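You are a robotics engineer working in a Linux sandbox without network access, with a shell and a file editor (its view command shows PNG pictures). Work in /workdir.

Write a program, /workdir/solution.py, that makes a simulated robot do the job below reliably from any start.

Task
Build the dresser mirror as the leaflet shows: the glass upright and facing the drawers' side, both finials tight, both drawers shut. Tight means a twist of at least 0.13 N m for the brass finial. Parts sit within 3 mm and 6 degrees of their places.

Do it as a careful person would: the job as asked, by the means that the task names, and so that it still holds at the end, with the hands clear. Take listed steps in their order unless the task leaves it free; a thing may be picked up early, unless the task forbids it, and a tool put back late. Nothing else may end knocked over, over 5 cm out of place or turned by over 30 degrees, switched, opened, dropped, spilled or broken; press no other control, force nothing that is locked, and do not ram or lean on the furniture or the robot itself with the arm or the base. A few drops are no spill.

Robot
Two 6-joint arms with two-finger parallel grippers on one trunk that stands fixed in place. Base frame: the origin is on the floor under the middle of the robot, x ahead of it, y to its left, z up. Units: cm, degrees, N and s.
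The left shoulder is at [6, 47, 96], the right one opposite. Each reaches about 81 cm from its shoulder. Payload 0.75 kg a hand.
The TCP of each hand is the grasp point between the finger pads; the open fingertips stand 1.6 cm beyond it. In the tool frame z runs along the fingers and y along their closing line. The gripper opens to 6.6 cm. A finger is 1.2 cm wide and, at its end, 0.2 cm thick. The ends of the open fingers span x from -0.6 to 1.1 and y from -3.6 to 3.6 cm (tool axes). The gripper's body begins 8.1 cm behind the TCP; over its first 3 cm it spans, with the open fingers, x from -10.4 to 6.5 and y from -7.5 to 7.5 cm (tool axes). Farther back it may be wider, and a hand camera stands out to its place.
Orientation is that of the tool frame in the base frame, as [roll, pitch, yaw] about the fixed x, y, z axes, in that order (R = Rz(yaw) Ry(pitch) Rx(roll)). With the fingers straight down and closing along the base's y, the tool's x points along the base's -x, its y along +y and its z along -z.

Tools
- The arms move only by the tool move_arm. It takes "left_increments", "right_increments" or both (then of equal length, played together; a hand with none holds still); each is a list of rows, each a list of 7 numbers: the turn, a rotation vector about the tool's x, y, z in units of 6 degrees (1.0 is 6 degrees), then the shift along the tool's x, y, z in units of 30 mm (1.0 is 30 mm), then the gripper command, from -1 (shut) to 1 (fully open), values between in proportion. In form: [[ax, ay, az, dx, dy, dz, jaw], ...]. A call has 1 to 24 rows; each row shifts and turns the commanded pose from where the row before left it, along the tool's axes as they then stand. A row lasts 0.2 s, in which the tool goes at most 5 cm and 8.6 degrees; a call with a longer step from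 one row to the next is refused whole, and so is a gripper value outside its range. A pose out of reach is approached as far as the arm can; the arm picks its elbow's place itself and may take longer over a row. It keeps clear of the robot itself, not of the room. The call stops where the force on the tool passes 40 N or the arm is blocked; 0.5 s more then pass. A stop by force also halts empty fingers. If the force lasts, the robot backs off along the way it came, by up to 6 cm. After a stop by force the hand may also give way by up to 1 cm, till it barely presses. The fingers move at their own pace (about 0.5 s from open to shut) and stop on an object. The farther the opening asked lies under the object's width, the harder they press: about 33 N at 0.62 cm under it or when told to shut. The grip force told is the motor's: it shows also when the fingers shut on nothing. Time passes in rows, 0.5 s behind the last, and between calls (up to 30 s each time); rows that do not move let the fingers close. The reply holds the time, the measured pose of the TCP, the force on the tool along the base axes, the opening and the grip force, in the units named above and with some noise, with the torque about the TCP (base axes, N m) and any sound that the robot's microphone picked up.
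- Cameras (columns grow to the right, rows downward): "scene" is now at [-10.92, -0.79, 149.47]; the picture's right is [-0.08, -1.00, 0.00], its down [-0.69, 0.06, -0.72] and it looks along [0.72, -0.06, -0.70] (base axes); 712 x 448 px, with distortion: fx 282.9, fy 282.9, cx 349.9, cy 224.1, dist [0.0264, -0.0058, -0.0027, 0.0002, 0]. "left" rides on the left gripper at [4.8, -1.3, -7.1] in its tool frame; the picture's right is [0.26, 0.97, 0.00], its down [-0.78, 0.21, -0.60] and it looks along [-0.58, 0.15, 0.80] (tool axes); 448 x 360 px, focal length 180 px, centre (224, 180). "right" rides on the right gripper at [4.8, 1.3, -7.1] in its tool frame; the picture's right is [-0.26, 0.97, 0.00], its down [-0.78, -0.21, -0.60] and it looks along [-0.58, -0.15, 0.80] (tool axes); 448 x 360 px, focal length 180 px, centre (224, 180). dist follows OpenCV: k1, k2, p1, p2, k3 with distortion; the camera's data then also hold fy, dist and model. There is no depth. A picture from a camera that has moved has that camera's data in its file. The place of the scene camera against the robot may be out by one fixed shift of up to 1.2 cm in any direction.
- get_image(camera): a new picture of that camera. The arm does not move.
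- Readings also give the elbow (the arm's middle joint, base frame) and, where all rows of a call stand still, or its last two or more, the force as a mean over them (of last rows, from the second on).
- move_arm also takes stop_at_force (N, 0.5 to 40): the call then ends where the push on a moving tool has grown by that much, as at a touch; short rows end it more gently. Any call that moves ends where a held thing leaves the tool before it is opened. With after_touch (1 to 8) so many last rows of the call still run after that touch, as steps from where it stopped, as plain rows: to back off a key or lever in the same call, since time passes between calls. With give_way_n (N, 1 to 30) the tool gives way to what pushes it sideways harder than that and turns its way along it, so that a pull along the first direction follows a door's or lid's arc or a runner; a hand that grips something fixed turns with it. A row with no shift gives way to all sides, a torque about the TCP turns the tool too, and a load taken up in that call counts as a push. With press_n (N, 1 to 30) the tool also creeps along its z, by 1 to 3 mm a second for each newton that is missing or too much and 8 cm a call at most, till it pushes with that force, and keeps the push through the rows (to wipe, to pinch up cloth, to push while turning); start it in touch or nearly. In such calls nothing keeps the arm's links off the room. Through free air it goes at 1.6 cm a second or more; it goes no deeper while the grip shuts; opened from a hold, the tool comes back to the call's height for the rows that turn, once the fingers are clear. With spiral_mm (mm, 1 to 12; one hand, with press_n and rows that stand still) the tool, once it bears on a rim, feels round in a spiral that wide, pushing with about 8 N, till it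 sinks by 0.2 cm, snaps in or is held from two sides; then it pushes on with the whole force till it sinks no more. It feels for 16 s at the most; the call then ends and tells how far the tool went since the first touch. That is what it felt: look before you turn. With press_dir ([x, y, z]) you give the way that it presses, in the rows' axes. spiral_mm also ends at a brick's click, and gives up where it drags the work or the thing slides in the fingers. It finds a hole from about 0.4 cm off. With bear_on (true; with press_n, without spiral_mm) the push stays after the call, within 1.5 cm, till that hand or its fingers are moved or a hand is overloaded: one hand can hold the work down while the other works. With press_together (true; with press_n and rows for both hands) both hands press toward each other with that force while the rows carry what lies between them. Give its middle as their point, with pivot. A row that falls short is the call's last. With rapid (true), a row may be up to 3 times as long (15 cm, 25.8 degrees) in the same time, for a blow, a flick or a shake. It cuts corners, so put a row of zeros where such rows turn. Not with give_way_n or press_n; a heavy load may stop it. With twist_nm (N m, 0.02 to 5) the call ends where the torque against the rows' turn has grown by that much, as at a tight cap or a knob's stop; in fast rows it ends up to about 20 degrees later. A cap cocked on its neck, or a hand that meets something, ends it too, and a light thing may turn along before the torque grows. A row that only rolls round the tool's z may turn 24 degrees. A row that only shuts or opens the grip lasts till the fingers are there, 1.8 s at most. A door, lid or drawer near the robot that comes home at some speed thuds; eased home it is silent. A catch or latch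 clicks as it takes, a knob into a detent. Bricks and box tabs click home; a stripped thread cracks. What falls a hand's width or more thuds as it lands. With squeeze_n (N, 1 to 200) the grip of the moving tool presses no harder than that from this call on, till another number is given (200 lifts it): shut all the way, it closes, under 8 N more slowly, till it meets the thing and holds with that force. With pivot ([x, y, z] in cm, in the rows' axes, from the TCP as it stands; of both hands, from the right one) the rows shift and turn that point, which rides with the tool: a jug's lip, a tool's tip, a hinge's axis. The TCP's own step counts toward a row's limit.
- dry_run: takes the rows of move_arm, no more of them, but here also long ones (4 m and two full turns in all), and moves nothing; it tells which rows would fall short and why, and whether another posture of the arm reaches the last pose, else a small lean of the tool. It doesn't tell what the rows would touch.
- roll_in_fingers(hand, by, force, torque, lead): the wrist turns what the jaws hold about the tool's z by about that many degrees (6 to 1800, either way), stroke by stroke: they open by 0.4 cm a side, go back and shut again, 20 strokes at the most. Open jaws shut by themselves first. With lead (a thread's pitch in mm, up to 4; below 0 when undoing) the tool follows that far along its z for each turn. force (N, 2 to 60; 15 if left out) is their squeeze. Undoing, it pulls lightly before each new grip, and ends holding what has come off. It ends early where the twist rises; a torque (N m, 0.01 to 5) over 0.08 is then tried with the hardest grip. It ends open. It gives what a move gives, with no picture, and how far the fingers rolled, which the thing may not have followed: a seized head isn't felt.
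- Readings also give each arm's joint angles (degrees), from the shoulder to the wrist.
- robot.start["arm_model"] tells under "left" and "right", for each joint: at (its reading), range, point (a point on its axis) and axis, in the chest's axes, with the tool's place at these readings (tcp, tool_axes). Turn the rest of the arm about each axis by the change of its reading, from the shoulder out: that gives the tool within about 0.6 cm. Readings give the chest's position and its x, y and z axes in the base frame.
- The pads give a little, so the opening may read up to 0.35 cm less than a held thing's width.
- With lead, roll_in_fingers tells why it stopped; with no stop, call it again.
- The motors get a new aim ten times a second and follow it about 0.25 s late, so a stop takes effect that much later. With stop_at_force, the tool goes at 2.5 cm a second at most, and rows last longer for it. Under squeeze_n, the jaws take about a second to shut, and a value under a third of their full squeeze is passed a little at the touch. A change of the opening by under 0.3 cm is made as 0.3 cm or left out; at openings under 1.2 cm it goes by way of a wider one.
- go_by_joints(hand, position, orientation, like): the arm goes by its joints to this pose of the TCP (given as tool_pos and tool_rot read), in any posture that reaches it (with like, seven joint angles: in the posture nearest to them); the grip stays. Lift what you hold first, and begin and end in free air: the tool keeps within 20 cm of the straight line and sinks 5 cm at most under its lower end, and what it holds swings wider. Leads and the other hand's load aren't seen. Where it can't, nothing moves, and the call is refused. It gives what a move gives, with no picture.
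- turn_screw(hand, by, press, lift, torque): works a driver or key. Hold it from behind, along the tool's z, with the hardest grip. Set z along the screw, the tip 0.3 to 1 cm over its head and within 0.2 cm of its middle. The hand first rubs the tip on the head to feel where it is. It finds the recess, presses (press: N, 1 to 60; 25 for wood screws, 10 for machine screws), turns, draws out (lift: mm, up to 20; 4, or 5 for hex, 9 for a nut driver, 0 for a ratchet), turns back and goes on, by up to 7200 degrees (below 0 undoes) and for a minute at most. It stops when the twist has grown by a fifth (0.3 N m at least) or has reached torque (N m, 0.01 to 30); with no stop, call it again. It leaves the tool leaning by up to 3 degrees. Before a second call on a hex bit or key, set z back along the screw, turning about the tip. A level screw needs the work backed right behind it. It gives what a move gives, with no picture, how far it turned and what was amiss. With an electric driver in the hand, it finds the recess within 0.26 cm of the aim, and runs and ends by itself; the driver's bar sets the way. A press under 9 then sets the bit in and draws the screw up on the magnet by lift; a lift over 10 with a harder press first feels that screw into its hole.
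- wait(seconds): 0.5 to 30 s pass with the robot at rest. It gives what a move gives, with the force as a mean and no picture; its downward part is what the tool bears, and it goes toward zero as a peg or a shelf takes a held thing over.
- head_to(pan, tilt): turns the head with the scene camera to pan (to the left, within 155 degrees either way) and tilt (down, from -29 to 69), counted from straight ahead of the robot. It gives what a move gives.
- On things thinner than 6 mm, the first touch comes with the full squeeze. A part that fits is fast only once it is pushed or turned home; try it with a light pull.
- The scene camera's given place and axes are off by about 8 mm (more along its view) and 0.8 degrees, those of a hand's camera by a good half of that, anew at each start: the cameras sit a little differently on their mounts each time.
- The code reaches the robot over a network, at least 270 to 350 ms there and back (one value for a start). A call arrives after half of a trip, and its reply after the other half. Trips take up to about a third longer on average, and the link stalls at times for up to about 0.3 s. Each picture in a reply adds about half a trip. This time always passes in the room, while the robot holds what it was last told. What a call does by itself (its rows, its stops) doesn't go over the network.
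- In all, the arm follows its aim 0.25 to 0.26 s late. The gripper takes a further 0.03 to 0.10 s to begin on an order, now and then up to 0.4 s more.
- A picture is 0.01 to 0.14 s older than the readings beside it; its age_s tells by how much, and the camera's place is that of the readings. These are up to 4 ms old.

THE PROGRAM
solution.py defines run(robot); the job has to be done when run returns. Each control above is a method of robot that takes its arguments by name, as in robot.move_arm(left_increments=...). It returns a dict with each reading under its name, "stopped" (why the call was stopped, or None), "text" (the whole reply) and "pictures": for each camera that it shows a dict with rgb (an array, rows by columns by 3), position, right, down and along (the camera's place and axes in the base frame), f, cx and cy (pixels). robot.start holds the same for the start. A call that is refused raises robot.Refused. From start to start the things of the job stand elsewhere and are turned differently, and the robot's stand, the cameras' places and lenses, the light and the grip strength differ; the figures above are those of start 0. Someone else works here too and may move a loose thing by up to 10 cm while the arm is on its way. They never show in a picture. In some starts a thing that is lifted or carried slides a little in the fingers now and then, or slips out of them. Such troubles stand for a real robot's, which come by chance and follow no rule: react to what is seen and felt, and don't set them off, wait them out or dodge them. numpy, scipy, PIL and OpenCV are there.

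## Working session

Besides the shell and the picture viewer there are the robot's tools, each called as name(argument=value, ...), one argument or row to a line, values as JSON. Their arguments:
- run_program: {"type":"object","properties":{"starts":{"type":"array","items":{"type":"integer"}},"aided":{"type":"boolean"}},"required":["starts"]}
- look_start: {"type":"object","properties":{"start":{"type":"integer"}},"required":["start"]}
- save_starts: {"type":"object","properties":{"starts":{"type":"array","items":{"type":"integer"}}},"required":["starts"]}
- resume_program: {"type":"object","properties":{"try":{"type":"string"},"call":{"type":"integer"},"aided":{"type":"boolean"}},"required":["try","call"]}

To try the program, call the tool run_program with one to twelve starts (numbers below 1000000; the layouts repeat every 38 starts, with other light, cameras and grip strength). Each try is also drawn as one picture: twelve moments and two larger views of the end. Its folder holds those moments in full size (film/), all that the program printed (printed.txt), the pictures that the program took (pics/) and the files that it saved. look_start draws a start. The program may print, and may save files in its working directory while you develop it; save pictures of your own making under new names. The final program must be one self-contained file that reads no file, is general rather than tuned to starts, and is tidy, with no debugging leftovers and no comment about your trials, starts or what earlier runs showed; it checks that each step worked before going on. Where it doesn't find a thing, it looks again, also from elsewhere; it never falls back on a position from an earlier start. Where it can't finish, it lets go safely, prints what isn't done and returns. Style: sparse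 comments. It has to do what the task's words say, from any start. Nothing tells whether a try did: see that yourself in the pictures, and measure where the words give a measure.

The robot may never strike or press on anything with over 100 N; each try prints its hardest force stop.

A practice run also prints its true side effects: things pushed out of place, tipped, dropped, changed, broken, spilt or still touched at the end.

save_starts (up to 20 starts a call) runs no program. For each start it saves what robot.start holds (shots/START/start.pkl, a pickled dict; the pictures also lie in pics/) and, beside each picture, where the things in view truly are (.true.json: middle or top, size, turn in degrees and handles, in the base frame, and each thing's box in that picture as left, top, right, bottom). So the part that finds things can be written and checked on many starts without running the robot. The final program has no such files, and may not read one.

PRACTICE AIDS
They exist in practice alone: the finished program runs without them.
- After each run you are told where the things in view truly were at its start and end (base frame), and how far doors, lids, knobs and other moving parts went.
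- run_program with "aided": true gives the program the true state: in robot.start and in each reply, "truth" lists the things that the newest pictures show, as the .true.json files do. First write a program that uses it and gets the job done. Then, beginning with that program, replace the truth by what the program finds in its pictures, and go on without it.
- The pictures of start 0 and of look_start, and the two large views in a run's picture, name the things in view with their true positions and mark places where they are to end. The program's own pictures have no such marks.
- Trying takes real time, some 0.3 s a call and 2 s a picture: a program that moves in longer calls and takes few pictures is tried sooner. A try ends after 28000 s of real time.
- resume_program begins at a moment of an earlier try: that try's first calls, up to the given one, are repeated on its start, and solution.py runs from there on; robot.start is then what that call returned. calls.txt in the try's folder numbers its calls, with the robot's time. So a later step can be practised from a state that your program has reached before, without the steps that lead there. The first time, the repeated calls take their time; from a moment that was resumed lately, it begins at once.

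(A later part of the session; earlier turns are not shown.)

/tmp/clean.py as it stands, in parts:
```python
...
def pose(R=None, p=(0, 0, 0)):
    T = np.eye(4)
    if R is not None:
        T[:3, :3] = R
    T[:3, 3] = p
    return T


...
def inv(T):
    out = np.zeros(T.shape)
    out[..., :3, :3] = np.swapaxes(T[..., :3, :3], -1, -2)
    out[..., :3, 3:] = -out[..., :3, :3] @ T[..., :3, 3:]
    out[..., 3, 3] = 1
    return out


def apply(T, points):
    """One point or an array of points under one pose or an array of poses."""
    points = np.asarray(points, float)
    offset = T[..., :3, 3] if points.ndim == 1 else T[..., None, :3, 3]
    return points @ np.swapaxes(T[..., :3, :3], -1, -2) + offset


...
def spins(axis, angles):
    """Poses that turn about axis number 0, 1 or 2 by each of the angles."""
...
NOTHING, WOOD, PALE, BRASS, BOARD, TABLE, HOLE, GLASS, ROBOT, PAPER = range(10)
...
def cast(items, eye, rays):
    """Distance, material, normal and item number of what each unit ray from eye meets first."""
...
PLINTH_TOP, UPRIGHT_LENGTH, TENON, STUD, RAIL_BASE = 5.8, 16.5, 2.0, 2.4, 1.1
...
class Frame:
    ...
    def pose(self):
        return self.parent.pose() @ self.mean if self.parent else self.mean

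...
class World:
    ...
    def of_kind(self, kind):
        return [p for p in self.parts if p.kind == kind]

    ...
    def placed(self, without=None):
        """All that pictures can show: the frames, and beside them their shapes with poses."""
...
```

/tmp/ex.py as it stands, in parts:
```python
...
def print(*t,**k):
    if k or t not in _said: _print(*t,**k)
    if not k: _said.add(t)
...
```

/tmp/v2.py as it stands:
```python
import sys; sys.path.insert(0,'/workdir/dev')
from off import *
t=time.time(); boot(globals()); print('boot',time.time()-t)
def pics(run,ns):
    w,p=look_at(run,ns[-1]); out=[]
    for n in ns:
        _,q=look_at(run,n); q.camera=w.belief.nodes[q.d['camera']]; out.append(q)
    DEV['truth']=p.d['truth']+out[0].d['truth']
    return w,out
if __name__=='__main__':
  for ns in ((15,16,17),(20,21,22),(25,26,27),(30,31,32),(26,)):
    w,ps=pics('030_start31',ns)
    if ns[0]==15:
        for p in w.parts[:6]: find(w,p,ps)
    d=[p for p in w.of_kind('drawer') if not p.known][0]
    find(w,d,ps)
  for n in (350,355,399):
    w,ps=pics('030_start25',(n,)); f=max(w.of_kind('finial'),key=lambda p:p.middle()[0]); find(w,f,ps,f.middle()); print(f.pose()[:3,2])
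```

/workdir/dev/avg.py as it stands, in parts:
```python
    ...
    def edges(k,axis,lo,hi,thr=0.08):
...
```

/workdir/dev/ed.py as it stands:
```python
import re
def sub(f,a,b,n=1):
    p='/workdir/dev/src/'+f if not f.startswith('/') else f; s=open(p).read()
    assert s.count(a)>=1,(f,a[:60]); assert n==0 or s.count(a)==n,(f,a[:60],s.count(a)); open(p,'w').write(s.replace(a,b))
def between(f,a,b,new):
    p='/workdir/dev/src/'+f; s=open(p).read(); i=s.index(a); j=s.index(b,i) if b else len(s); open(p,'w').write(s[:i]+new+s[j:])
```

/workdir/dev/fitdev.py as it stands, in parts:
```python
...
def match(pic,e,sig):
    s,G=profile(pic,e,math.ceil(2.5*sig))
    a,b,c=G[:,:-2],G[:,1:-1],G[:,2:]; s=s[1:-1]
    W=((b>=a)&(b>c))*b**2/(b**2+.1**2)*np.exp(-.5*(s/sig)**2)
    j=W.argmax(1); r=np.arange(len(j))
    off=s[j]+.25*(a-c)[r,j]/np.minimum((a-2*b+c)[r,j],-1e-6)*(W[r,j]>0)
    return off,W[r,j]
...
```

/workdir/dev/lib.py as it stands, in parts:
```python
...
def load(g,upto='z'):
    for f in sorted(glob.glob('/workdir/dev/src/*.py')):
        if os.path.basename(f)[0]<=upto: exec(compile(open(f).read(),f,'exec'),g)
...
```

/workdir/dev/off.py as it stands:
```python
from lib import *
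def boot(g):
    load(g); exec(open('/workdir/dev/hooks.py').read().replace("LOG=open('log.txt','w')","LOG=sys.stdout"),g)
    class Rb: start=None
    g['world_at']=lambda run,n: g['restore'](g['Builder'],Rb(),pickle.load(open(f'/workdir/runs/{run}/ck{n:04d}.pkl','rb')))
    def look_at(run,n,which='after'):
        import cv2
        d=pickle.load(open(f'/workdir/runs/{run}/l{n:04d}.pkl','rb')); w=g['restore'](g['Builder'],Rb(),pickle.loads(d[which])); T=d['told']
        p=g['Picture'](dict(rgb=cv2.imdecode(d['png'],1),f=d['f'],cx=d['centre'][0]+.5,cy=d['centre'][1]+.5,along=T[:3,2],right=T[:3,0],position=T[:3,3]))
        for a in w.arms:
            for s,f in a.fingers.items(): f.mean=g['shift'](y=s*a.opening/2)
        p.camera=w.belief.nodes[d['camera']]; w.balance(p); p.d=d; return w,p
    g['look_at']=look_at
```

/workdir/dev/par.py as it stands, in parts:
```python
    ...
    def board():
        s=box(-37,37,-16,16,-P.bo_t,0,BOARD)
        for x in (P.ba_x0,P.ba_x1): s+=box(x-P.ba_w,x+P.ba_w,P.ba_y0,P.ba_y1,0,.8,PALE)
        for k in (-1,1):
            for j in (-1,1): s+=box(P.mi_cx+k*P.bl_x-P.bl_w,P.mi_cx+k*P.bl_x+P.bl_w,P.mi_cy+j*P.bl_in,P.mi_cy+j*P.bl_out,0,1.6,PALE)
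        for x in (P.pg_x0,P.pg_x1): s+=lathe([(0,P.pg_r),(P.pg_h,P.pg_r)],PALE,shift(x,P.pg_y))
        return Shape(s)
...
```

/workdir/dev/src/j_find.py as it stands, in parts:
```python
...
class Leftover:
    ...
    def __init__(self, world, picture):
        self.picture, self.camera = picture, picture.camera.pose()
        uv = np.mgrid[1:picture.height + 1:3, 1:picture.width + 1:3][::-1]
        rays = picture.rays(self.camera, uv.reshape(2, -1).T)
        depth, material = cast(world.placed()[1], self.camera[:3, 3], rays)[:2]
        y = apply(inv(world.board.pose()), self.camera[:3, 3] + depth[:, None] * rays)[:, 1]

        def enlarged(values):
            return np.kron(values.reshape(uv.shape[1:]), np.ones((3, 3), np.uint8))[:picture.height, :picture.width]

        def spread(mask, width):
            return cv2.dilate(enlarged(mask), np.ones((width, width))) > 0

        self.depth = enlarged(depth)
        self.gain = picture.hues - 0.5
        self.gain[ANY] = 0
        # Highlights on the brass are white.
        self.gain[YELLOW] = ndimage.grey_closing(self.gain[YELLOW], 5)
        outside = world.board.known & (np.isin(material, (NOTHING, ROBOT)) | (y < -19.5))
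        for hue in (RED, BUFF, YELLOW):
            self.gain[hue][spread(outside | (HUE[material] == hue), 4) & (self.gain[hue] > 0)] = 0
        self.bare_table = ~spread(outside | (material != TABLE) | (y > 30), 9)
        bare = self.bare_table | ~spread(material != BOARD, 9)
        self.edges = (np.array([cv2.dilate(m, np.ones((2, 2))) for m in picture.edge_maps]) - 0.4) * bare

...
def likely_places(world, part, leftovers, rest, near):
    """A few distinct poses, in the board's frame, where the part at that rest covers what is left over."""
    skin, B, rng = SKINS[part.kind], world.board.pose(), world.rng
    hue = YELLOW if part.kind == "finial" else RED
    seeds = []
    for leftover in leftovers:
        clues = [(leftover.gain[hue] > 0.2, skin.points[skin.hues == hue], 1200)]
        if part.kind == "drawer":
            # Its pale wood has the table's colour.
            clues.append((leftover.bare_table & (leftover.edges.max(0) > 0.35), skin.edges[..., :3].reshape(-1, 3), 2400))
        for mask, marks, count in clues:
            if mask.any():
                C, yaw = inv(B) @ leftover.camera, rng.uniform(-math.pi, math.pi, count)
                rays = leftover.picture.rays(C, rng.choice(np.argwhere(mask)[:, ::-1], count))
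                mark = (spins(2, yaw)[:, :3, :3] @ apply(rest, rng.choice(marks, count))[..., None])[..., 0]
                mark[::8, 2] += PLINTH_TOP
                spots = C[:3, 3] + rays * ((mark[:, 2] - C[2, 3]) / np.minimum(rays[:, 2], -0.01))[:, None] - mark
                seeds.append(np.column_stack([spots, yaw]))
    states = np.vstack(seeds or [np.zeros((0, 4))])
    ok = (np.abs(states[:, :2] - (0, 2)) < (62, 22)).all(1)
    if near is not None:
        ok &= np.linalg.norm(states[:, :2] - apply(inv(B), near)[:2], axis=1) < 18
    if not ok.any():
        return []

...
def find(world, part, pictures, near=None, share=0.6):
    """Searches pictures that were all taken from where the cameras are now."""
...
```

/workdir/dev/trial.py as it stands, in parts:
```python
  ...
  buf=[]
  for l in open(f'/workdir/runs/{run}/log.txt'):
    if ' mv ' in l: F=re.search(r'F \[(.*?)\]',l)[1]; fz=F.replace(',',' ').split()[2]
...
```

```bash
cd /workdir/dev; ./lg 035_start41 184 209 "CHECKPOINT\|anchor" 175; ./lg 035_start41 289 2000 "anchor" 160 | tail -22; cat zp.py | head -20
```

```text
[184] look left boa:0.99/230 pli:0.93/148 mir:0.93/388 upr:0.99/124 upr:0.98/20 dra:0.96/57  mir err[ 0.1  0.2 -0.2] t0 pli err[0.1 0.3 0.1] t0
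[185]   mv r 13 at [ 40.5  -4.2 104.1] miss [ 0.01  0.07  0.   -0.22 -0.03  0.05] F [2.0, 0.3, 2.4] w 1.35
[186] look right boa:0.98/205 pli:1.00/32 mir:0.94/118 upr:0.99/141 dra:0.93/50 dra:0.97/146  mir err[ 0.2  0.3 -0.2] t0 pli err[0.1 0.3 0.1] t0
[187] look left boa:0.98/229 pli:0.99/195 mir:0.87/412 upr:0.99/117 upr:0.99/65 dra:0.95/54  mir err[ 0.2  0.3 -0.2] t0 pli err[0.1 0.3 0.1] t0
[188]   mv r 13 at [ 42.8  -4.3 103.8] miss [-0.11 -0.01 -0.13 -0.04  0.31  0.07] F [0.2, 0.0, 2.0] w 1.35
[189] look right boa:0.98/223 pli:0.97/38 mir:0.93/95 upr:1.00/45 upr:1.00/8 dra:0.97/73 dra:0.99/132  mir err[ 0.1  0.2 -0.2] t0 pli err[0.1 0.3 0.1] t0
[190] look left boa:0.97/234 pli:0.89/205 mir:0.89/390 upr:0.95/119 upr:0.97/125 rai:1.00/8 dra:0.95/56  mir err[ 0.1  0.2 -0.3] t0 pli err[0.1 0.3 0.1] t0
[190]   lined [[0.02, -0.16, -0.18], [0.02, -0.15, -0.16]]
[191]   mv r 12 at [ 43.1  -4.3 104. ] miss [ 0.12 -0.05  0.04  0.09 -0.15 -0.16] F [2.4, 0.1, 2.4] w 1.35
[191]   lined [[0.04, 0.17, 0.06], [0.04, 0.13, 0.04]]
[192]   mv r 12 at [ 42.9  -4.3 103.9] miss [-0.03 -0.01 -0.06 -0.01 -0.01  0.1 ] F [1.1, 0.5, 2.6] w 1.35
[192]   lined [[0.01, -0.05, -0.06], [0.01, -0.02, -0.06]]
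[193]   mv r 7 at [ 42.9  -4.2 102.5] miss [-0.02  0.06 -0.01  0.04 -0.11  0.35] F [2.0, 0.0, 2.4] w 1.35
[193]   felt [[-0.07, -0.08, 7.08], [-0.07, 0.02, 7.07]]
[194] look left boa:0.98/229 pli:0.89/214 mir:0.84/397 upr:0.97/126 upr:0.90/137 dra:0.94/53  mir err[ 0.2  0.2 -0.3] t0 pli err[0.1 0.4 0.1] t0
[195] look right boa:0.98/224 pli:1.00/57 mir:0.91/92 upr:1.00/39 upr:1.00/11 dra:0.98/65 dra:0.99/144 fin:0.83/12  mir err[ 0.2  0.2 -0.2] t0 pli err[0.1 0.4 0.1] t0
[195]   misfit [[-0.07, -0.0, 7.07], [-0.07, 0.04, 7.04]]
[196]   mv r 20 at [43.  -4.  95.4] miss [-0.01  0.17  0.2   0.31  0.3  -0.  ] F [3.3, -0.1, 4.5] w 1.35
[196]   felt [[-0.26, -0.03, 0.07], [-0.26, -0.03, -0.02]]
[197] look left boa:0.98/225 pli:0.97/159 mir:0.94/292 upr:0.62/105 upr:0.77/58 dra:0.94/52  mir err[ 0.1  0.4 -0.2] t1 pli err[0.1 0.3 0.1] t0
[198] look right boa:0.95/215 pli:1.00/47 mir:0.93/78 upr:1.00/26 upr:0.79/50 dra:0.99/113  mir err[ 0.1  0.4 -0.2] t1 pli err[0.1 0.3 0.1] t0
[198]   misfit [[-0.4, 0.0, 0.1], [-0.4, 0.01, 0.07]]
[199]   jaw r 4.08 -> 4.05 0.1 [43.01 -4.1  95.41]
[201]   mv r 7 at [43.1 -7.9 98.5] miss [ 0.11  0.14 -0.    0.23 -0.16  0.13] F [10.0, 6.6, -1.5] w 4.05
[202] look right boa:0.99/263 pli:1.00/175 mir:0.98/89 upr:0.99/68 upr:0.56/39 dra:0.96/144 dra:0.99/112 fin:0.97/72  pli err[0.1 0.4 0.1] t0
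[203] look left upr:0.45/95 boa:0.96/274 pli:0.95/158 mir:0.94/310 upr:0.99/122 dra:0.95/55  pli err[0.1 0.4 0.1] t0
[203]   released [-0.42  0.04 -0.29 -0.22  2.6   0.28]
[204]   mv l 14 at [ 32.2  49.1 108.6] miss [ 0.21 -0.13 -0.02  0.05 -0.55  0.13] F [6.3, 0.8, 2.4] w 6.6
[205]   mv r 22 at [34.4 -9.8 99.3] miss [ 0.17 -0.05  0.21  0.28  0.07 -0.54] F [1.6, -0.9, 3.5] w 6.55
[206] look right upr:0.35/161 boa:0.95/206 pli:0.97/40 mir:0.96/320 upr:0.90/67 rai:0.94/95 dra:0.91/142 dra:1.00/11 fin:0.99/63  pli err[0.  0.4 0.1] t0
[206]   inspect upright Support(share=np.float64(0.3474207582349286), amount=np.float64(160.89999999999998), merit=np.float32(-11.73812))
[208]   mv r 31 at [ 40.6 -20.   95.3] miss [ 0.03  0.01  0.07 -0.1  -0.39  0.04] F [8.2, 2.6, -3.9] w 6.55
[209] look right boa:0.99/108 pli:0.97/126 upr:0.62/8 upr:0.99/136 dra:0.85/29 dra:0.98/130 fin:1.00/15  pli err[0.1 0.3 0.1] t0
[209]   inspect upright Support(share=np.float64(0.9904341427520235), amount=np.float64(135.89999999999998), merit=np.float32(129.31465))
[209] plan rail right 8 cost 0.0 take 0.0 direct
[473] find rail True [(97, 0.93)] [44.2  -0.07 98.59]  rai err[ 1.6  0.2 -1.6] t7 0.3s
[473] CHECKPOINT step None
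[474]   mv r 10 at [ 45.5 -20.6  93.2] miss [ 0.13  0.12 -0.14  0.2   0.02  0.18] F [9.3, 2.4, -5.6] w 6.6
[475] look right rai:0.19/47 boa:1.00/151 pli:0.97/72 mir:0.66/199 upr:1.00/80 upr:0.96/130 dra:0.86/231 dra:0.97/30 fin:0.92/38  pli err[ 0.   0.4 -0. ] t0
[475]   inspect upright Support(share=np.float64(0.9567901234567902), amount=np.float64(129.6), merit=np.float32(107.979355))
[477]   mv r 25 at [ 37.9  -8.6 105.6] miss [ 0.08  0.02 -0.02  0.24  0.05 -0.22] F [7.9, 6.4, 1.3] w 6.6
[478] look right rai:0.48/183 boa:0.98/101 pli:1.00/37 mir:0.85/263 upr:0.98/86 upr:0.73/40  pli err[ 0.   0.4 -0. ] t0
[478]   inspect rail Support(share=np.float64(0.4784034991798798), amount=np.float64(182.89999999999998), merit=np.float32(29.530666))
[479]   mv r 15 at [ 33.4   1.2 105.7] miss [0.1  0.05 0.08 0.06 0.09 0.03] F [-3.2, -13.7, -5.1] w 6.6
[480] look right rai:0.41/179 boa:0.98/59 pli:1.00/151 mir:0.88/252 upr:0.76/86 dra:0.94/81 fin:0.96/22  pli err[ 0.   0.4 -0. ] t0
[480]   inspect rail Support(share=np.float64(0.40691192865105913), amount=np.float64(179.39999999999998), merit=np.float32(40.38343))
[481]   mv r 21 at [ 46.6 -11.1 103.1] miss [ 0.2   0.05  0.13  0.26  0.07 -0.18] F [0.8, 1.3, 3.2] w 6.6
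[482] look right upr:0.31/63 rai:0.33/189 boa:0.99/194 pli:0.96/60 mir:0.81/174 upr:0.97/70 dra:0.98/146 dra:0.95/137 fin:0.96/85 fin:0.86/39  pli err[ 0.   0.4
[482]   inspect rail Support(share=np.float64(0.33492315845257026), amount=np.float64(188.69999999999996), merit=np.float32(20.835726))
[483]   mv r 7 at [ 47.6 -13.8  90. ] miss [ 0.19 -0.01  0.25  0.27  0.12 -0.01] F [2.3, 1.2, 2.4] w 6.6
[484] look head boa:0.94/388 pli:0.75/116 mir:0.88/149 upr:0.74/60 upr:0.58/54 dra:0.83/106 dra:0.89/104 fin:0.93/41 fin:0.74/57  pli err[ 0.   0.4 -0. ] t0
[485] look right upr:0.46/83 boa:0.98/126 pli:0.99/74 mir:0.73/147 upr:1.00/9 dra:0.91/164 fin:0.94/96  pli err[ 0.   0.4 -0. ] t0
[485] find rail True [(98, 0.94)] [44.2  -0.04 98.59]  rai err[ 1.6  0.3 -1.6] t7 0.2s
[485] CHECKPOINT step None
[486]   mv r 15 at [ 32.2 -49.3 108.6] miss [ 0.23 -0.05 -0.05  0.02 -0.05  0.02] F [8.1, 0.0, 3.8] w 6.6
[486] CHECKPOINT end 1457.4
[486] cpu 512.0979102169999
import sys; sys.path.insert(0,'/workdir/dev')
from off import *
boot(globals())
# zp.py run cols  n:x,y,z:half ...   point in plinth frame
run=sys.argv[1]; ims=[]; S=460
for a in sys.argv[3:]:
    n,pt,half=a.split(':'); w,p=look_at(run,int(n)); C=p.camera.pose(); pt=apply(w.plinth.pose(),eval(pt)); half=float(half)
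    c=p.project(C,pt); r=half*p.f/norm(pt-C[:3,3]); k=S/2/r
    M=np.array([[k,0,S/2-k*c[0]],[0,k,S/2-k*c[1]]]); im=cv2.warpAffine((255*(p.rgb[...,::-1]/255.)**.5).astype('u1'),M,(S,S),flags=cv2.INTER_CUBIC)
    frames,items=w.placed()
    for i,f in enumerate(frames):
        if isinstance(f,Part):
            o=Outline(p,C,items,i)
            if len(o.points):
                for u,v in p.project(C,apply(f.pose(),o.points))@M[:,:2].T+M[:,2]: cv2.circle(im,(int(u),int(v)),1,(0,255,0),-1)
    g=w.plinth.pose()[:3,:3].T@(C[:3,3]-pt); cv2.putText(im,f"{n} eye {np.round(g,1)}",(3,14),0,.45,(0,255,255),1); ims.append(im)
tile(ims,int(sys.argv[2]))
```

```bash
cd /workdir/dev; python3 zp.py 035_start41 3 194:0,1.2,16:13 197:0,1.2,14:13 203:0,1.2,14:13 206:0,1.2,14:13 480:0,1.2,14:13 478:0,1.2,16:13; python3 - <<'E'
import pickle
for n in (194,197,203,206,233):
    try: d=pickle.load(open(f'/workdir/runs/035_start41/l{n:04d}.pkl','rb'))
    except: continue
    print(n,[(t['name'].split()[-1][:3],t['centre'],t['yaw'],t['tilt']) for t in d['truth'] if t['name'].split()[-1] in('upright','mirror','plinth')])
E
```

```text
194 [('pli', [41.6, -0.7, 77.8], -90.0, 0), ('upr', [42.9, 8.2, 89.2], -91.0, 0), ('upr', [42.8, -9.5, 89.1], 89.0, 0), ('mir', [42.8, -0.5, 96.4], -90.0, 0)]
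197 [('pli', [41.6, -0.7, 77.8], -90.0, 0), ('upr', [42.9, 8.4, 89.2], -90.0, 2), ('upr', [42.8, -9.6, 89.2], 89.0, 0), ('mir', [42.8, -0.3, 89.4], -90.0, 1)]
203 [('pli', [41.6, -0.7, 77.8], -90.0, 0), ('upr', [42.9, 8.1, 89.1], -90.0, 0), ('upr', [42.7, -9.9, 89.2], 90.0, 3), ('mir', [42.8, -0.6, 89.1], -90.0, 3)]
206 [('pli', [41.6, -0.7, 77.8], -90.0, 0), ('upr', [42.9, 8.1, 89.1], -90.0, 0), ('upr', [42.7, -9.9, 89.2], 90.0, 3), ('mir', [42.8, -0.6, 89.1], -90.0, 3)]
233 [('pli', [41.6, -0.7, 77.8], -90.0, 0), ('upr', [42.9, 8.1, 89.1], -90.0, 0), ('upr', [42.7, -9.9, 89.2], 90.0, 3), ('mir', [42.8, -0.6, 89.0], -90.0, 3)]
```

View /tmp/m.png

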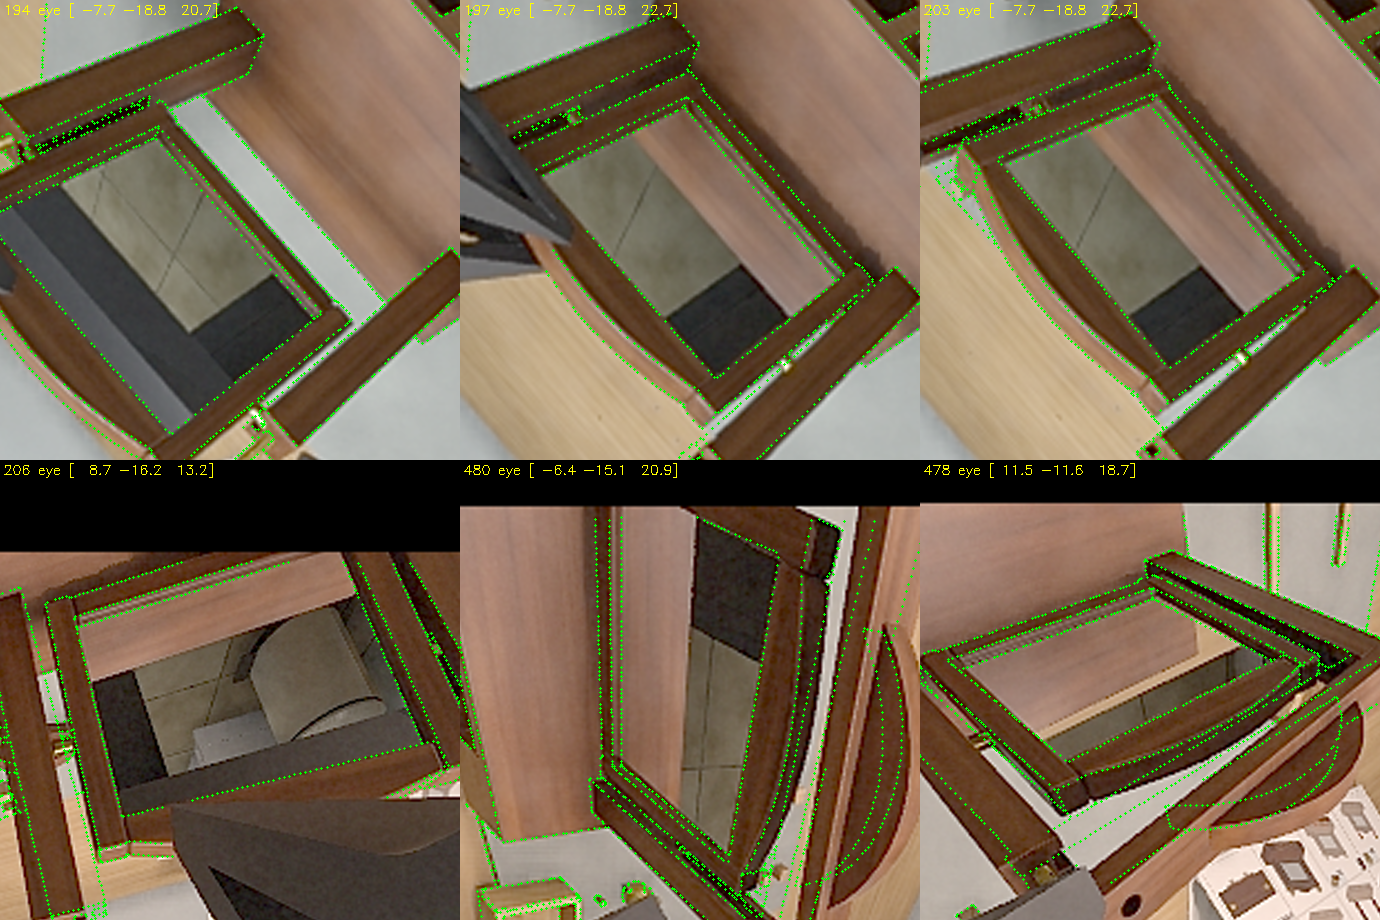

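```bash
cd /workdir/dev; grep -E "plan|TROUBLE|released|misfit|Error|File" ../runs/035_start52/log.txt | cut -c1-150 | awk '!s[substr($0,index($0,"]"))]++' | head -40; for r in 035_start*; do :; done; grep -h -A0 "released" ../runs/03[05]_*/log.txt >/dev/null; for d in ../runs/03[05]_*; do awk '/plan mirror/{m=1} m&&/misfit/{l=$0} m&&/released/{print FILENAME, l, $0; m=0}' $d/log.txt; done | sed 's/..\/runs\///; s/\/log.txt//; s/  */ /g' | cut -c1-150
```

```text
[20] plan finial left 10 cost 5.8 take 0.6 spot [49.74 30.19 76.13]
[38] plan rail right 75 cost 7.7 take 2.9 spot [ 66.35 -41.2   74.13]
[48] TROUBLE the right arm was stopped in row 5 (right hand): the held thing left the tool
[54] plan rail right 0 cost 4.6 take 0.6 spot [ 40.57 -54.12  74.08]
[93] plan upright left 93 cost 6.6 take 0.6 spot [37.26  8.73 81.8 ]
[111] plan upright right 92 cost 1.3 take 1.3 direct
[122] TROUBLE the right arm was stopped in row 6 (right hand): the held thing left the tool
[194] plan upright left 96 cost 9.8 take 0.6 spot [50.76 13.24 75.98]
[213] plan upright right 142 cost 4.5 take 4.5 direct
[241]   misfit [[-0.29, 0.38, 2.05]]
[254]   misfit [[-0.02, 0.03, 0.9]]
[257]   misfit [[-0.01, 0.02, 0.2]]
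[262]   released [ 0.03  0.    0.09 -0.18 -0.71 -0.73]
[289] TROUBLE the upright is not in sight
[776] plan upright right 263 cost 1.6 take 1.6 direct
[800]   misfit [[0.03, 0.03, 1.34]]
[803]   misfit [[-0.02, 0.04, 0.08]]
[808]   released [-0.01  0.01  0.07  0.01 -0.01 -0.01]
[812] plan mirror right 169 cost 0.0 take 0.0 direct
[843]   misfit [[-0.08, -0.08, 7.13], [-0.08, -0.05, 7.08]]
[846]   misfit [[-0.1, -0.11, 0.08], [-0.1, -0.07, 0.17]]
[851]   released [-0.2  -0.06  0.07 -0.43 -0.17  0.05]
[851] plan rail right 6 cost 0.0 take 0.0 direct
[875]   misfit [[-0.01, -0.04, 1.58], [-0.01, -0.09, 1.57]]
[878]   misfit [[-0.12, -0.05, 0.26], [-0.12, -0.12, 0.14]]
[881]   misfit [[-0.44, -0.04, 0.26], [-0.45, 0.03, 0.14]]
[884]   misfit [[-0.71, 0.1, 0.28], [-0.71, 0.07, 0.14]]
[884] TROUBLE the rail does not go all the way down
030_start0 [245] misfit [[-0.07, 0.37, 0.07], [-0.07, 0.03, 0.18]] [250] released [-0.04 0.17 0.11 0.47 -0.08 -0.32]
030_start15 [656] misfit [[-0.08, 0.17, -0.05], [-0.09, 0.16, -0.71]] [661] released [-0.21 -0.16 -0.14 -0.61 1.03 -0.94]
030_start17 [217] misfit [[-0.11, -0.06, 0.14], [-0.11, 0.04, 0.16]] [222] released [-0.1 -0.05 0.13 -0.12 0.13 0.21]
030_start21 [206] misfit [[-0.16, 0.14, 0.09], [-0.16, -0.02, 0.15]] [211] released [-0.01 0.14 0.1 0.28 -0.01 0.05]
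030_start25 [223] misfit [[-0.07, 0.04, 0.14], [-0.07, 0.04, -0.03]] [228] released [-0.19 0.01 0.07 0.14 0.31 -0.14]
030_start26 [228] misfit [[0.07, 0.05, 0.08], [0.07, 0.0, 0.24]] [233] released [ 0.11 0.01 0.02 -0.1 -0. -0.13]
030_start31 [290] misfit [[-0.17, -0.07, 0.01], [-0.17, -0.08, 0.06]] [295] released [-0.23 -0. 0.08 0.25 -0.02 0.12]
030_start35 [213] misfit [[-0.15, 0.06, 0.0], [-0.15, 0.04, 0.05]] [218] released [-0.06 0.02 0.1 0. 0.15 0.03]
030_start4 [193] misfit [[-0.07, -0.03, -0.02], [-0.07, -0.1, 0.07]] [198] released [-0.17 -0.17 0.1 -0.82 -0. 0.25]
030_start5 [219] misfit [[-0.07, -0.1, 0.17], [-0.07, 0.01, 0.01]] [224] released [-0.2 -0.09 0.08 -0.17 0.3 0.43]
035_start39 [172] misfit [[-0.23, 0.0, 0.13], [-0.23, 0.05, 0.09]] [177] released [-0.19 0.01 0.12 0.28 0.04 -0.19]
035_start40 [210] misfit [[-0.17, -0.02, 0.04], [-0.17, 0.01, 0.02]] [215] released [-0.21 0.01 0.05 0.26 0.01 0.09]
035_start41 [198] misfit [[-0.4, 0.0, 0.1], [-0.4, 0.01, 0.07]] [203] released [-0.42 0.04 -0.29 -0.22 2.6 0.28]
035_start44 [228] misfit [[-0.06, 0.07, 0.08], [-0.06, 0.08, 0.1]] [233] released [-0.2 0.09 0.11 0.35 -0.23 -0.57]
035_start46 [209] misfit [[-0.35, -0.09, 0.06], [-0.35, -0.16, 0.11]] [214] released [-0.42 -0.12 0.15 -0.12 -0.06 -0.08]
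035_start47 [181] misfit [[0.01, -0.02, 0.04], [0.01, 0.06, 0.05]] [186] released [-0.07 0.04 0.04 -0.07 -0.03 0.56]
035_start48 [221] misfit [[0.02, 0.3, 0.12], [0.02, 0.24, 0.16]] [226] released [ 0.03 0.02 0.04 0.02 -0.07 -0. ]
035_start49 [289] misfit [[-0.07, -0.03, 0.01], [-0.07, -0.01, 0.08]] [294] released [-0.25 0.02 0.01 0.29 -0.35 0.19]
035_start50 [446] misfit [[-0.58, 0.06, 0.35], [-0.6, -0.04, -0.38]] [451] released [-0.06 -0.04 0.02 -0.55 0.06 0.1 ]
035_start52 [846] misfit [[-0.1, -0.11, 0.08], [-0.1, -0.07, 0.17]] [851] released [-0.2 -0.06 0.07 -0.43 -0.17 0.05]
035_start54 [293] misfit [[-0.16, 0.05, 0.2], [-0.16, -0.01, -0.2]] [298] released [-0.11 0.08 0.06 0.31 -0.13 0.01]
035_start56 [198] misfit [[0.06, -0.06, 0.07], [0.06, 0.07, -0.06]] [203] released [-0.01 0.06 0.04 0.04 0.76 0.98]
```

```bash
cd /workdir/dev; ./lg 035_start52 122 300 " look \|  mv \|CHECKPOINT\|anchor\|lined\|felt\|near\|reached\|sits" 150 | awk '!s[$0]++' | head -48; python3 - <<'E'
import pickle,glob
for n in (110,125,193,212,240,262,270,776,878,884):
    try: d=pickle.load(open(f'/workdir/runs/035_start52/l{n:04d}.pkl','rb'))
    except: continue
    print(n,[(t['name'].split()[-1][:3],t['centre'],t['yaw'],t['tilt']) for t in d['truth'] if t['name'].split()[-1] in('upright','rail')])
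E
```

```text
[122] move_arm  | heard: thud stopped in row 6 (right hand): the held thing left the tool; the commanded pose is now the measured one 
[122] TROUBLE the right arm was stopped in row 6 (right hand): the held thing left the tool
[123]   jaw r 4.4 -> 4.37 0.0 [38.49  2.   97.41]
[130] leaflet [-36.45  21.85  -0.9   -0.17] 8639.152962625669
[130] find plinth True [(121, 0.84), (121, 0.84), (96, 0.85)] [39.16  0.09 78.13]  pli err[0.1 0.1 0.3] t0 1.0s
[130] find mirror True [(130, 0.95)] [ 58.75 -23.93  81.99]  mir err[ 0.1 -0.  -0. ] t0 0.2s
[130] find upright True [(86, 0.9), (0, 0.07)] [36.49 25.49 76.79]  upr err[ 0.1  0.1 -0. ] t90 0.2s
[130] find upright False [(35, 0.57), (35, 0.64), (33, 0.62)] [38.72  1.01 81.78]  2.8s
[130] find rail True [(75, 0.95), (75, 0.94), (42, 0.8)] [ 40.51 -54.46  75.78]  rai err[ 0.1 -0.2 -0. ] t0 1.0s
[138] find plinth True [(302, 0.9), (301, 0.9), (248, 0.8)] [39.18  0.18 78.23]  pli err[0.1 0.2 0.4] t0 2.0s
[138] find mirror True [(135, 0.95)] [ 58.75 -23.85  82.03]  mir err[0.1 0.  0. ] t0 0.3s
[138] find upright True [(157, 0.96), (0, 0.06)] [36.58 25.58 76.83]  upr err[0.2 0.2 0. ] t90 0.4s
[138] find upright False [(40, 0.74), (39, 0.63), (37, 0.61)] [38.74  1.1  81.83]  4.5s
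[138] find rail True [(77, 0.95), (76, 0.95), (43, 0.77)] [ 40.39 -54.23  75.87]  rai err[-0.   0.1  0.1] t0 2.0s
[138] find drawer True [(81, 0.9), (81, 0.92), (60, 0.75)] [ 34.16 -21.3   76.77]  dra err[0.1 0.2 0.1] t0 7.2s
[138] find drawer False [(24, 0.77), (2, 0.57), (0, 0.54)] [57.69 22.9  76.7 ]  4.9s
[138] find finial False [(12, 0.81), (11, 0.81), (11, 0.79)] [51.49 30.85 76.14]  2.1s
[138] find finial False [(14, 0.81), (13, 0.81), (12, 0.79)] [ 37.27 -30.79  76.12]  2.1s
[138] find upright False [(0, 0.05), (0, 0.98), (0, 0.28)] [38.74  1.11 81.83]  3.1s
[138] find drawer False [(1, 0.41), (0, 0.63), (0, 0.87)] [57.69 22.9  76.7 ]  4.6s
[138] find finial True [(13, 0.81), (12, 0.8), (11, 0.83)] [ 36.76 -30.35  76.78]  fin err[-0.5  0.5  0.7] t90 2.1s
[138] find finial True [(10, 0.7), (7, 0.7), (5, 0.73)] [50.75 30.61 76.13]  fin err[-0.6 -0.1  0. ] t90 2.2s
[142] find upright False [(0, 0.02), (0, 0.91), (0, 0.15)] [38.74  1.09 81.83]  3.3s
[142] find drawer True [(56, 0.89), (53, 0.91), (42, 0.88)] [57.97 23.1  76.46]  dra err[ 0.4  0.3 -0.2] t0 6.2s
[142] find upright False [(0, 0.05), (0, 0.91), (0, 0.14)] [38.74  1.09 81.83]  3.3s
[146] find upright False [(0, 0.02), (0, 0.91), (0, 0.15)] [38.74  1.14 81.83]  3.8s
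[146] find upright False [(0, 0.03), (0, 0.9), (0, 0.15)] [38.74  1.14 81.83]  4.1s
[149] find upright False [(0, 0.05), (0, 0.94), (0, 0.17)] [38.74  1.16 81.83]  3.3s
[149] find upright False [(0, 0.06), (0, 0.93), (0, 0.16)] [38.74  1.16 81.83]  3.4s
[153] find upright False [(12, 0.38), (0, 0.07), (0, 0.9)] [38.77  1.1  81.82]  3.5s
[153] find upright False [(12, 0.39), (0, 0.07), (0, 0.9)] [38.77  1.1  81.82]  3.5s
[156] find upright False [(0, 0.08), (0, 0.93), (0, 0.12)] [38.78  1.04 81.84]  3.0s
[156] find upright False [(0, 0.08), (0, 0.91), (0, 0.11)] [38.78  1.04 81.84]  2.9s
[160] find upright False [(0, 0.04), (0, 0.91), (0, 0.07)] [38.78  1.04 81.83]  3.4s
[160] find upright False [(2, 0.34), (1, 0.39), (0, 0.03)] [38.78  1.04 81.83]  3.2s
[163] find upright False [(5, 0.54), (4, 0.62), (4, 0.56)] [38.79  1.05 81.83]  3.2s
[163] find upright False [(0, 0.03), (0, 0.85), (0, 0.1)] [38.79  1.05 81.83]  3.8s
[167] find upright False [(0, 0.07), (0, 0.89), (0, 0.17)] [38.79  1.04 81.83]  3.4s
[167] find upright False [(0, 0.04), (0, 0.92), (0, 0.13)] [38.79  1.04 81.83]  3.6s
[172] find upright False [(0, 0.02), (0, 0.95), (0, 0.16)] [38.79  1.03 81.84]  5.0s
[172] find upright False [(4, 0.41), (1, 0.33), (0, 0.03)] [38.79  1.03 81.84]  4.8s
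[177] find upright False [(0, 0.04), (0, 0.91), (0, 0.15)] [38.79  1.06 81.84]  5.4s
[177] find upright False [(0, 0.04), (0, 0.91), (0, 0.16)] [38.79  1.06 81.84]  5.5s
[182] find upright False [(0, 0.05), (0, 0.85), (0, 0.13)] [38.79  1.04 81.84]  5.4s
[182] find upright False [(0, 0.05), (0, 0.86), (0, 0.21)] [38.79  1.04 81.84]  5.2s
[187] find upright False [(0, 0.04), (0, 0.91), (0, 0.06)] [38.78  1.04 81.83]  5.4s
[187] find upright False [(0, 0.04), (0, 0.87), (0, 0.06)] [38.78  1.04 81.83]  5.4s
[190]   groove [141.09  48.75 101.76  96.1 ]
240 [('upr', [40.3, 9.1, 91.1], -89.0, 0), ('upr', [37.3, 1.9, 81.7], -3.0, 90), ('rai', [40.4, -54.3, 75.8], 169.0, 0)]
262 [('upr', [40.0, 8.8, 89.1], -89.0, 0), ('upr', [37.3, 1.9, 81.7], -3.0, 90), ('rai', [40.4, -54.3, 75.8], 169.0, 0)]
776 [('upr', [40.0, 8.8, 89.1], -89.0, 0), ('upr', [37.3, 1.9, 81.7], -3.0, 90), ('rai', [40.4, -54.3, 75.8], 169.0, 0)]
878 [('upr', [40.0, 9.0, 89.2], -89.0, 1), ('upr', [40.6, -8.7, 89.2], 92.0, 1), ('rai', [40.3, 0.3, 99.0], 92.0, 0)]
884 [('upr', [40.0, 9.3, 89.2], -88.0, 3), ('upr', [40.6, -8.3, 89.2], 92.0, 2), ('rai', [40.4, 0.9, 99.1], 92.0, 0)]
```

```bash
cd /workdir/dev; python3 zp.py 035_start52 4 137:0,0,6:16 138:0,0,6:16 141:0,0,6:16 142:0,0,6:16 ; grep -E "plan|TROUBLE|released|misfit|Error|File|inspect|groove" ../runs/035_start50/log.txt | cut -c1-150 | awk '!s[substr($0,index($0,"]"))]++' | head -44
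```

```text
[17] plan drawer right 0 cost 5.3 take 0.7 spot [ 45.74 -52.16  74.04]
[37] plan rail right 4 cost 5.3 take 1.3 spot [ 60.   -50.05  74.08]
[76] plan upright left 94 cost 6.6 take 0.6 spot [39.01 10.84 81.91]
[95] plan upright right 92 cost 1.4 take 1.4 direct
[113] TROUBLE the plinth is not where it was
[127] plan upright left 95 cost 7.2 take 0.6 spot [37.63  0.33 81.79]
[146] plan upright right 146 cost 1.8 take 1.8 direct
[176]   misfit [[-0.06, 0.27, 0.65]]
[179]   misfit [[-0.31, 0.3, 0.88]]
[182]   misfit [[-0.64, 0.52, 0.92]]
[185]   misfit [[-1.17, 0.85, 1.0]]
[185] TROUBLE the upright does not go all the way down
[232] TROUBLE Traceback (most recent call last):
  File "solution.py", line 2531, in run
  File "solution.py", line 2507, in step
  File "solution.py", line 2120, in place_plinth
  File "solution.py", line 2029, in work_spot
ValueError: attempt to get argmin of an empty sequence
[303]   groove [10.73 10.73 10.79 10.67]
[305] TROUBLE the upright is not where it was
[310]   groove [ 77.34  74.81 117.2   26.57]
[312]   groove [ 84.94  56.97 159.05  11.07]
[315]   groove [121.09 121.79 273.35  67.35]
[315] plan upright right 90 cost 1.5 take 1.5 direct
[339]   misfit [[-0.02, 0.13, 1.36]]
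[342]   misfit [[0.01, 0.16, 0.07]]
[347]   released [ 0.03  0.14  0.07  0.02 -0.17  0.38]
[353]   groove [ 89.99 126.55 127.75  84.3 ]
[356]   groove [110.34 143.38 171.33 101.21]
[360]   groove [175.71 219.36 266.98 158.94]
[360] plan upright right 90 cost 11.7 take 1.6 spot [36.56  5.02 81.67]
[379] plan upright right 168 cost 5.3 take 3.2 direct
[405]   misfit [[-0.04, 0.12, 0.83]]
[408]   misfit [[-0.03, 0.19, 0.04]]
[413]   released [ 0.01  0.22 -0.04  0.68 -0.06  0.37]
[413] plan mirror right 169 cost 0.0 take 0.0 direct
[443]   misfit [[-0.18, -0.12, 7.22], [-0.19, -0.03, 6.93]]
[446]   misfit [[-0.58, 0.06, 0.35], [-0.6, -0.04, -0.38]]
[451]   released [-0.06 -0.04  0.02 -0.55  0.06  0.1 ]
[451] plan rail right 6 cost 0.0 take 0.0 direct
[476]   misfit [[-0.08, -0.05, 2.18], [-0.08, 0.05, 2.51]]
[488]   misfit [[0.07, -0.12, 1.93], [0.06, -0.05, 2.51]]
[498]   misfit [[0.06, -0.18, 1.13], [0.0, -0.14, 2.52]]
[506]   misfit [[0.04, 0.1, 1.9], [0.04, 0.01, 1.92]]
```

View /tmp/m.png

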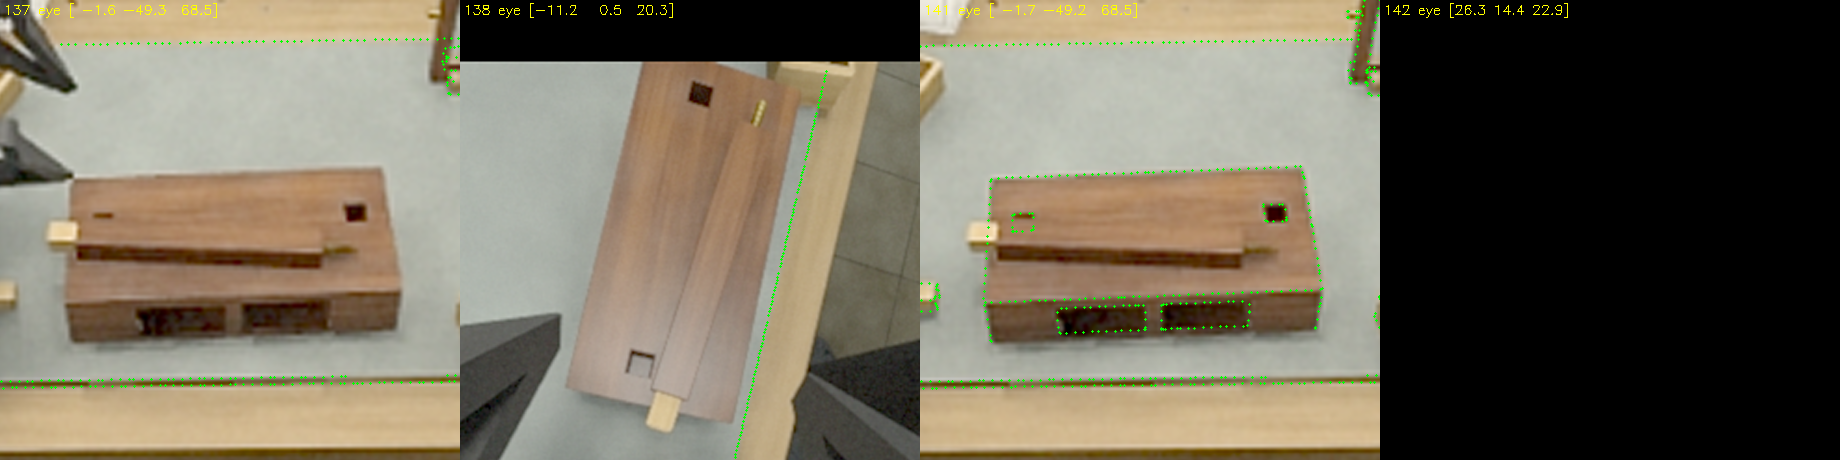

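```bash
cd /workdir/dev; python3 - <<'E'
from ed import *
sub('j_find.py','''        depth, material = cast(world.placed()[1], self.camera[:3, 3], rays)[:2]
        y = apply(inv(world.board.pose()), self.camera[:3, 3] + depth[:, None] * rays)[:, 1]
''','''        depth, material = cast(world.placed()[1], self.camera[:3, 3], rays)[:2]
        _, y, z = apply(inv(world.board.pose()), self.camera[:3, 3] + depth[:, None] * rays).T
''')
sub('j_find.py','''        bare = self.bare_table | ~spread(material != BOARD, 9)
''','''        self.bare_plinth = ~spread((material != WOOD) | (np.abs(z - PLINTH_TOP) > 0.25), 5)
        bare = self.bare_table | self.bare_plinth | ~spread(material != BOARD, 9)
''')
between('j_find.py','''        clues = [(leftover.gain[hue]''','''                spots = C''','''        edged, edges = leftover.edges.max(0) > 0.35, skin.edges[..., :3].reshape(-1, 3)
        clues = [(leftover.gain[hue] > 0.2, skin.points[skin.hues == hue], 1200, 8)]
        # The drawers have the table's colour, and the frame has the plinth's.
        if part.kind == "drawer":
            clues.append((leftover.bare_table & edged, edges, 2400, 8))
        if part.kind in ("upright", "rail") and part.seen:
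            clues.append((leftover.bare_plinth & edged, edges, 1200, 1))
        for mask, marks, count, raised in clues:
            if mask.any():
                C, yaw = inv(B) @ leftover.camera, rng.uniform(-math.pi, math.pi, count)
                rays = leftover.picture.rays(C, rng.choice(np.argwhere(mask)[:, ::-1], count))
                mark = (spins(2, yaw)[:, :3, :3] @ apply(rest, rng.choice(marks, count))[..., None])[..., 0]
                mark[::raised, 2] += PLINTH_TOP
''')
E
cat > /tmp/w6.py <<'E'
import sys; sys.path.insert(0,'/tmp')
from v2 import *
import re
L=open('/workdir/runs/035_start52/log.txt').read().split('\n'); sets=[]; cur=[]
for l in L:
    m=re.match(r'\[(\d+)\] (look|find|  mv)',l)
    if not m or not 139<int(m[1])<290: continue
    if m[2]=='look': cur.append(int(m[1]))
    elif m[2]=='find' and cur: sets.append(cur); cur=[]
    elif m[2]=='  mv': cur=[]
for ns in sets[:7]+sets[-6:]:
    w,ps=pics('035_start52',ns); u=[p for p in w.of_kind('upright') if not p.known]
    if u: print(ns,end=' '); find(w,u[0],ps,share=0.68)
E
OMP_NUM_THREADS=1 python3 /tmp/w6.py | cut -c1-170; ./lg 035_start50 104 113 "CHECKPOINT\|anchor\|  mv" 170;  ./lg 035_start50 168 180 "CHECKPOINT\|anchor" 170
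```

```text
boot 1.3972938060760498
[141, 142] [142] find upright False [(57, 0.62), (54, 0.5), (49, 0.46)] [38.74  1.09 81.83]  4.3s
[145, 146] [146] find upright False [(55, 0.48), (53, 0.55), (53, 0.51)] [38.74  1.14 81.83]  4.3s
[148, 149] [149] find upright True [(88, 0.86), (80, 0.88), (80, 0.8)] [37.56  2.13 81.73]  upr err[0.2 0.2 0. ] t90 4.3s
[152, 153] [153] find upright False [(0, 0.07), (0, 0.91), (0, 0.07)] [38.77  1.1  81.82]  4.1s
[155, 156] [156] find upright True [(108, 0.83), (102, 0.79), (93, 0.9)] [37.57  2.01 81.73]  upr err[0.2 0.1 0. ] t90 4.4s
[159, 160] [160] find upright False [(58, 0.44), (54, 0.44), (54, 0.52)] [38.78  1.04 81.83]  4.4s
[162, 163] [163] find upright True [(43, 0.69), (39, 0.83), (20, 0.73)] [37.63  2.37 81.73]  upr err[0.2 0.5 0. ] t90 3.6s
[265, 266] [266] find upright True [(183, 0.71), (177, 0.72), (136, 0.84)] [37.37  1.99 81.62]  upr err[ 0.1  0.1 -0.1] t90 5.1s
[268, 269] [269] find upright False [(51, 0.6), (51, 0.51), (49, 0.49)] [38.69  1.04 81.72]  3.8s
[272, 273, 274] [274] find upright True [(94, 0.89), (91, 0.85), (85, 0.91)] [37.32  2.02 81.63]  upr err[ 0.   0.1 -0.1] t90 7.5s
[277, 278, 279] [279] find upright True [(76, 0.84), (75, 0.8), (68, 0.8)] [37.41  1.99 81.62]  upr err[ 0.1  0.1 -0.1] t90 7.3s
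[282, 283, 284] [284] find upright True [(169, 0.79), (167, 0.79), (136, 0.83)] [37.38  2.03 81.63]  upr err[ 0.1  0.1 -0.1] t90 6.9s
[287, 288, 289] [289] find upright False [(54, 0.45), (54, 0.44), (54, 0.53)] [38.69  1.04 81.71]  5.2s
[105] look right pli:0.01/168 boa:0.94/115 mir:0.81/23 upr:0.89/111 fin:0.64/76 fin:0.76/79  upr err[ 0.2 -0.   0.1] t89 pli err[-1.1  5.5  0.5] t0
[105]   sits [-0.05 -0.02 -0.22] Support(share=np.float64(0.888086642599278), amount=np.float64(110.79999999999998), merit=np.float32(66.466385))
[108] look right boa:0.93/116 upr:0.89/146 dra:0.83/225  upr err[0.1 0.1 0.1] t0 pli err[-1.2  5.5  0.5] t0
[108]   sits [-0.06 -0.02 -0.2 ] Support(share=np.float64(0.8856164383561644), amount=np.float64(146.0), merit=np.float32(94.02754))
[109]   gaze off blind 89
[110] look left pli:0.20/383 boa:0.92/384 mir:0.89/111 upr:0.96/210 upr:0.82/206 rai:0.70/10 dra:0.93/79  upr err[0.2 0.1 0.1] t0 pli err[-1.1  5.5  0.4] t0
[112] look right pli:0.05/21 boa:0.86/174 upr:0.91/149 dra:0.77/206  upr err[0.2 0.  0.1] t10 pli err[-1.1  5.5  0.4] t0
[113] look left pli:0.12/378 boa:0.84/372 mir:0.86/113 upr:0.95/195 upr:0.80/209 rai:1.00/9 dra:0.93/77  upr err[0.2 0.1 0.2] t10 pli err[-1.1  5.5  0.4] t0
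[113] TROUBLE the plinth is not where it was
[168]   mv r 12 at [42.6  4.  94.2] miss [-0.1   0.21  0.88  0.8  -0.44  0.25] F [-4.4, -0.8, 18.3] w 1.9
[168]   lined [[-0.38, -0.01, 0.87]]
[169]   mv r 12 at [42.5  3.9 93.8] miss [-0.2   0.19  0.39  0.33 -0.47  0.4 ] F [-4.4, 0.6, 18.3] w 1.9
[169]   lined [[-0.25, -0.11, 0.38]]
[170]   mv r 12 at [42.5  3.7 91.5] miss [-0.24 -0.01 -1.86 -1.89  0.6   0.47] F [0.9, 2.7, 7.6] w 1.88
[170]   lined [[0.44, -0.36, -1.83]]
[171]   mv r 3 at [42.4  3.7 91. ] miss [-0.29 -0.04 -1.84 -1.64  0.48  0.58] F [0.1, 1.4, 5.1] w 1.88
[171]   felt [[0.67, -0.63, 0.18]]
[172]   mv r 5 at [42.9  4.  90.6] miss [-0.41 -0.31 -2.16 -1.6   1.43  0.23] F [-9.3, -6.7, 5.4] w 1.9
[172]   felt [[0.37, -0.4, -0.21]]
[173]   mv r 3 at [42.8  4.  90.4] miss [-0.47 -0.27 -1.91 -1.79  1.07  0.55] F [-9.9, -5.9, 7.2] w 1.9
[173]   felt [[0.39, -0.38, -0.42]]
[174]   mv r 11 at [41.6  2.7 91.5] miss [ 0.04 -0.01 -0.45 -0.36 -0.43 -0.09] F [3.8, 5.5, 9.5] w 1.9
[174]   felt [[-0.06, 0.28, 0.64]]
[175] look left upr:0.12/210 boa:0.99/74 pli:0.86/198 mir:0.65/55 upr:0.88/103 rai:0.76/72 dra:0.87/46  upr err[ 0.3  1.2 -0.8] t46 pli err[0.2 0.2 0.4] t0
[176] look right upr:0.17/122  upr err[ 0.3  1.3 -0.8] t46 pli err[0.2 0.2 0.4] t0
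[176]   misfit [[-0.06, 0.27, 0.65]]
[177]   mv r 5 at [41.8  2.6 91.7] miss [ 0.04 -0.05  1.65  1.47 -0.03  0.11] F [-11.7, -11.1, 25.4] w 1.9
[177]   felt [[-0.33, 0.31, 0.88]]
[178] look left upr:0.09/217 boa:1.00/74 pli:0.84/197 mir:0.69/52 upr:0.87/102 rai:0.79/71 dra:0.83/47  upr err[ 0.3  1.3 -0.8] t44 pli err[0.2 0.2 0.4] t0
[179] look right upr:0.15/127  upr err[ 0.2  1.3 -0.8] t44 pli err[0.2 0.2 0.4] t0
[179]   misfit [[-0.31, 0.3, 0.88]]
[180]   mv r 7 at [41.9  2.8 91.8] miss [ 0.18 -0.06  2.18  1.76 -0.25  0.06] F [-12.2, -11.7, 27.8] w 1.9
[180]   felt [[-0.63, 0.53, 0.92]]
```

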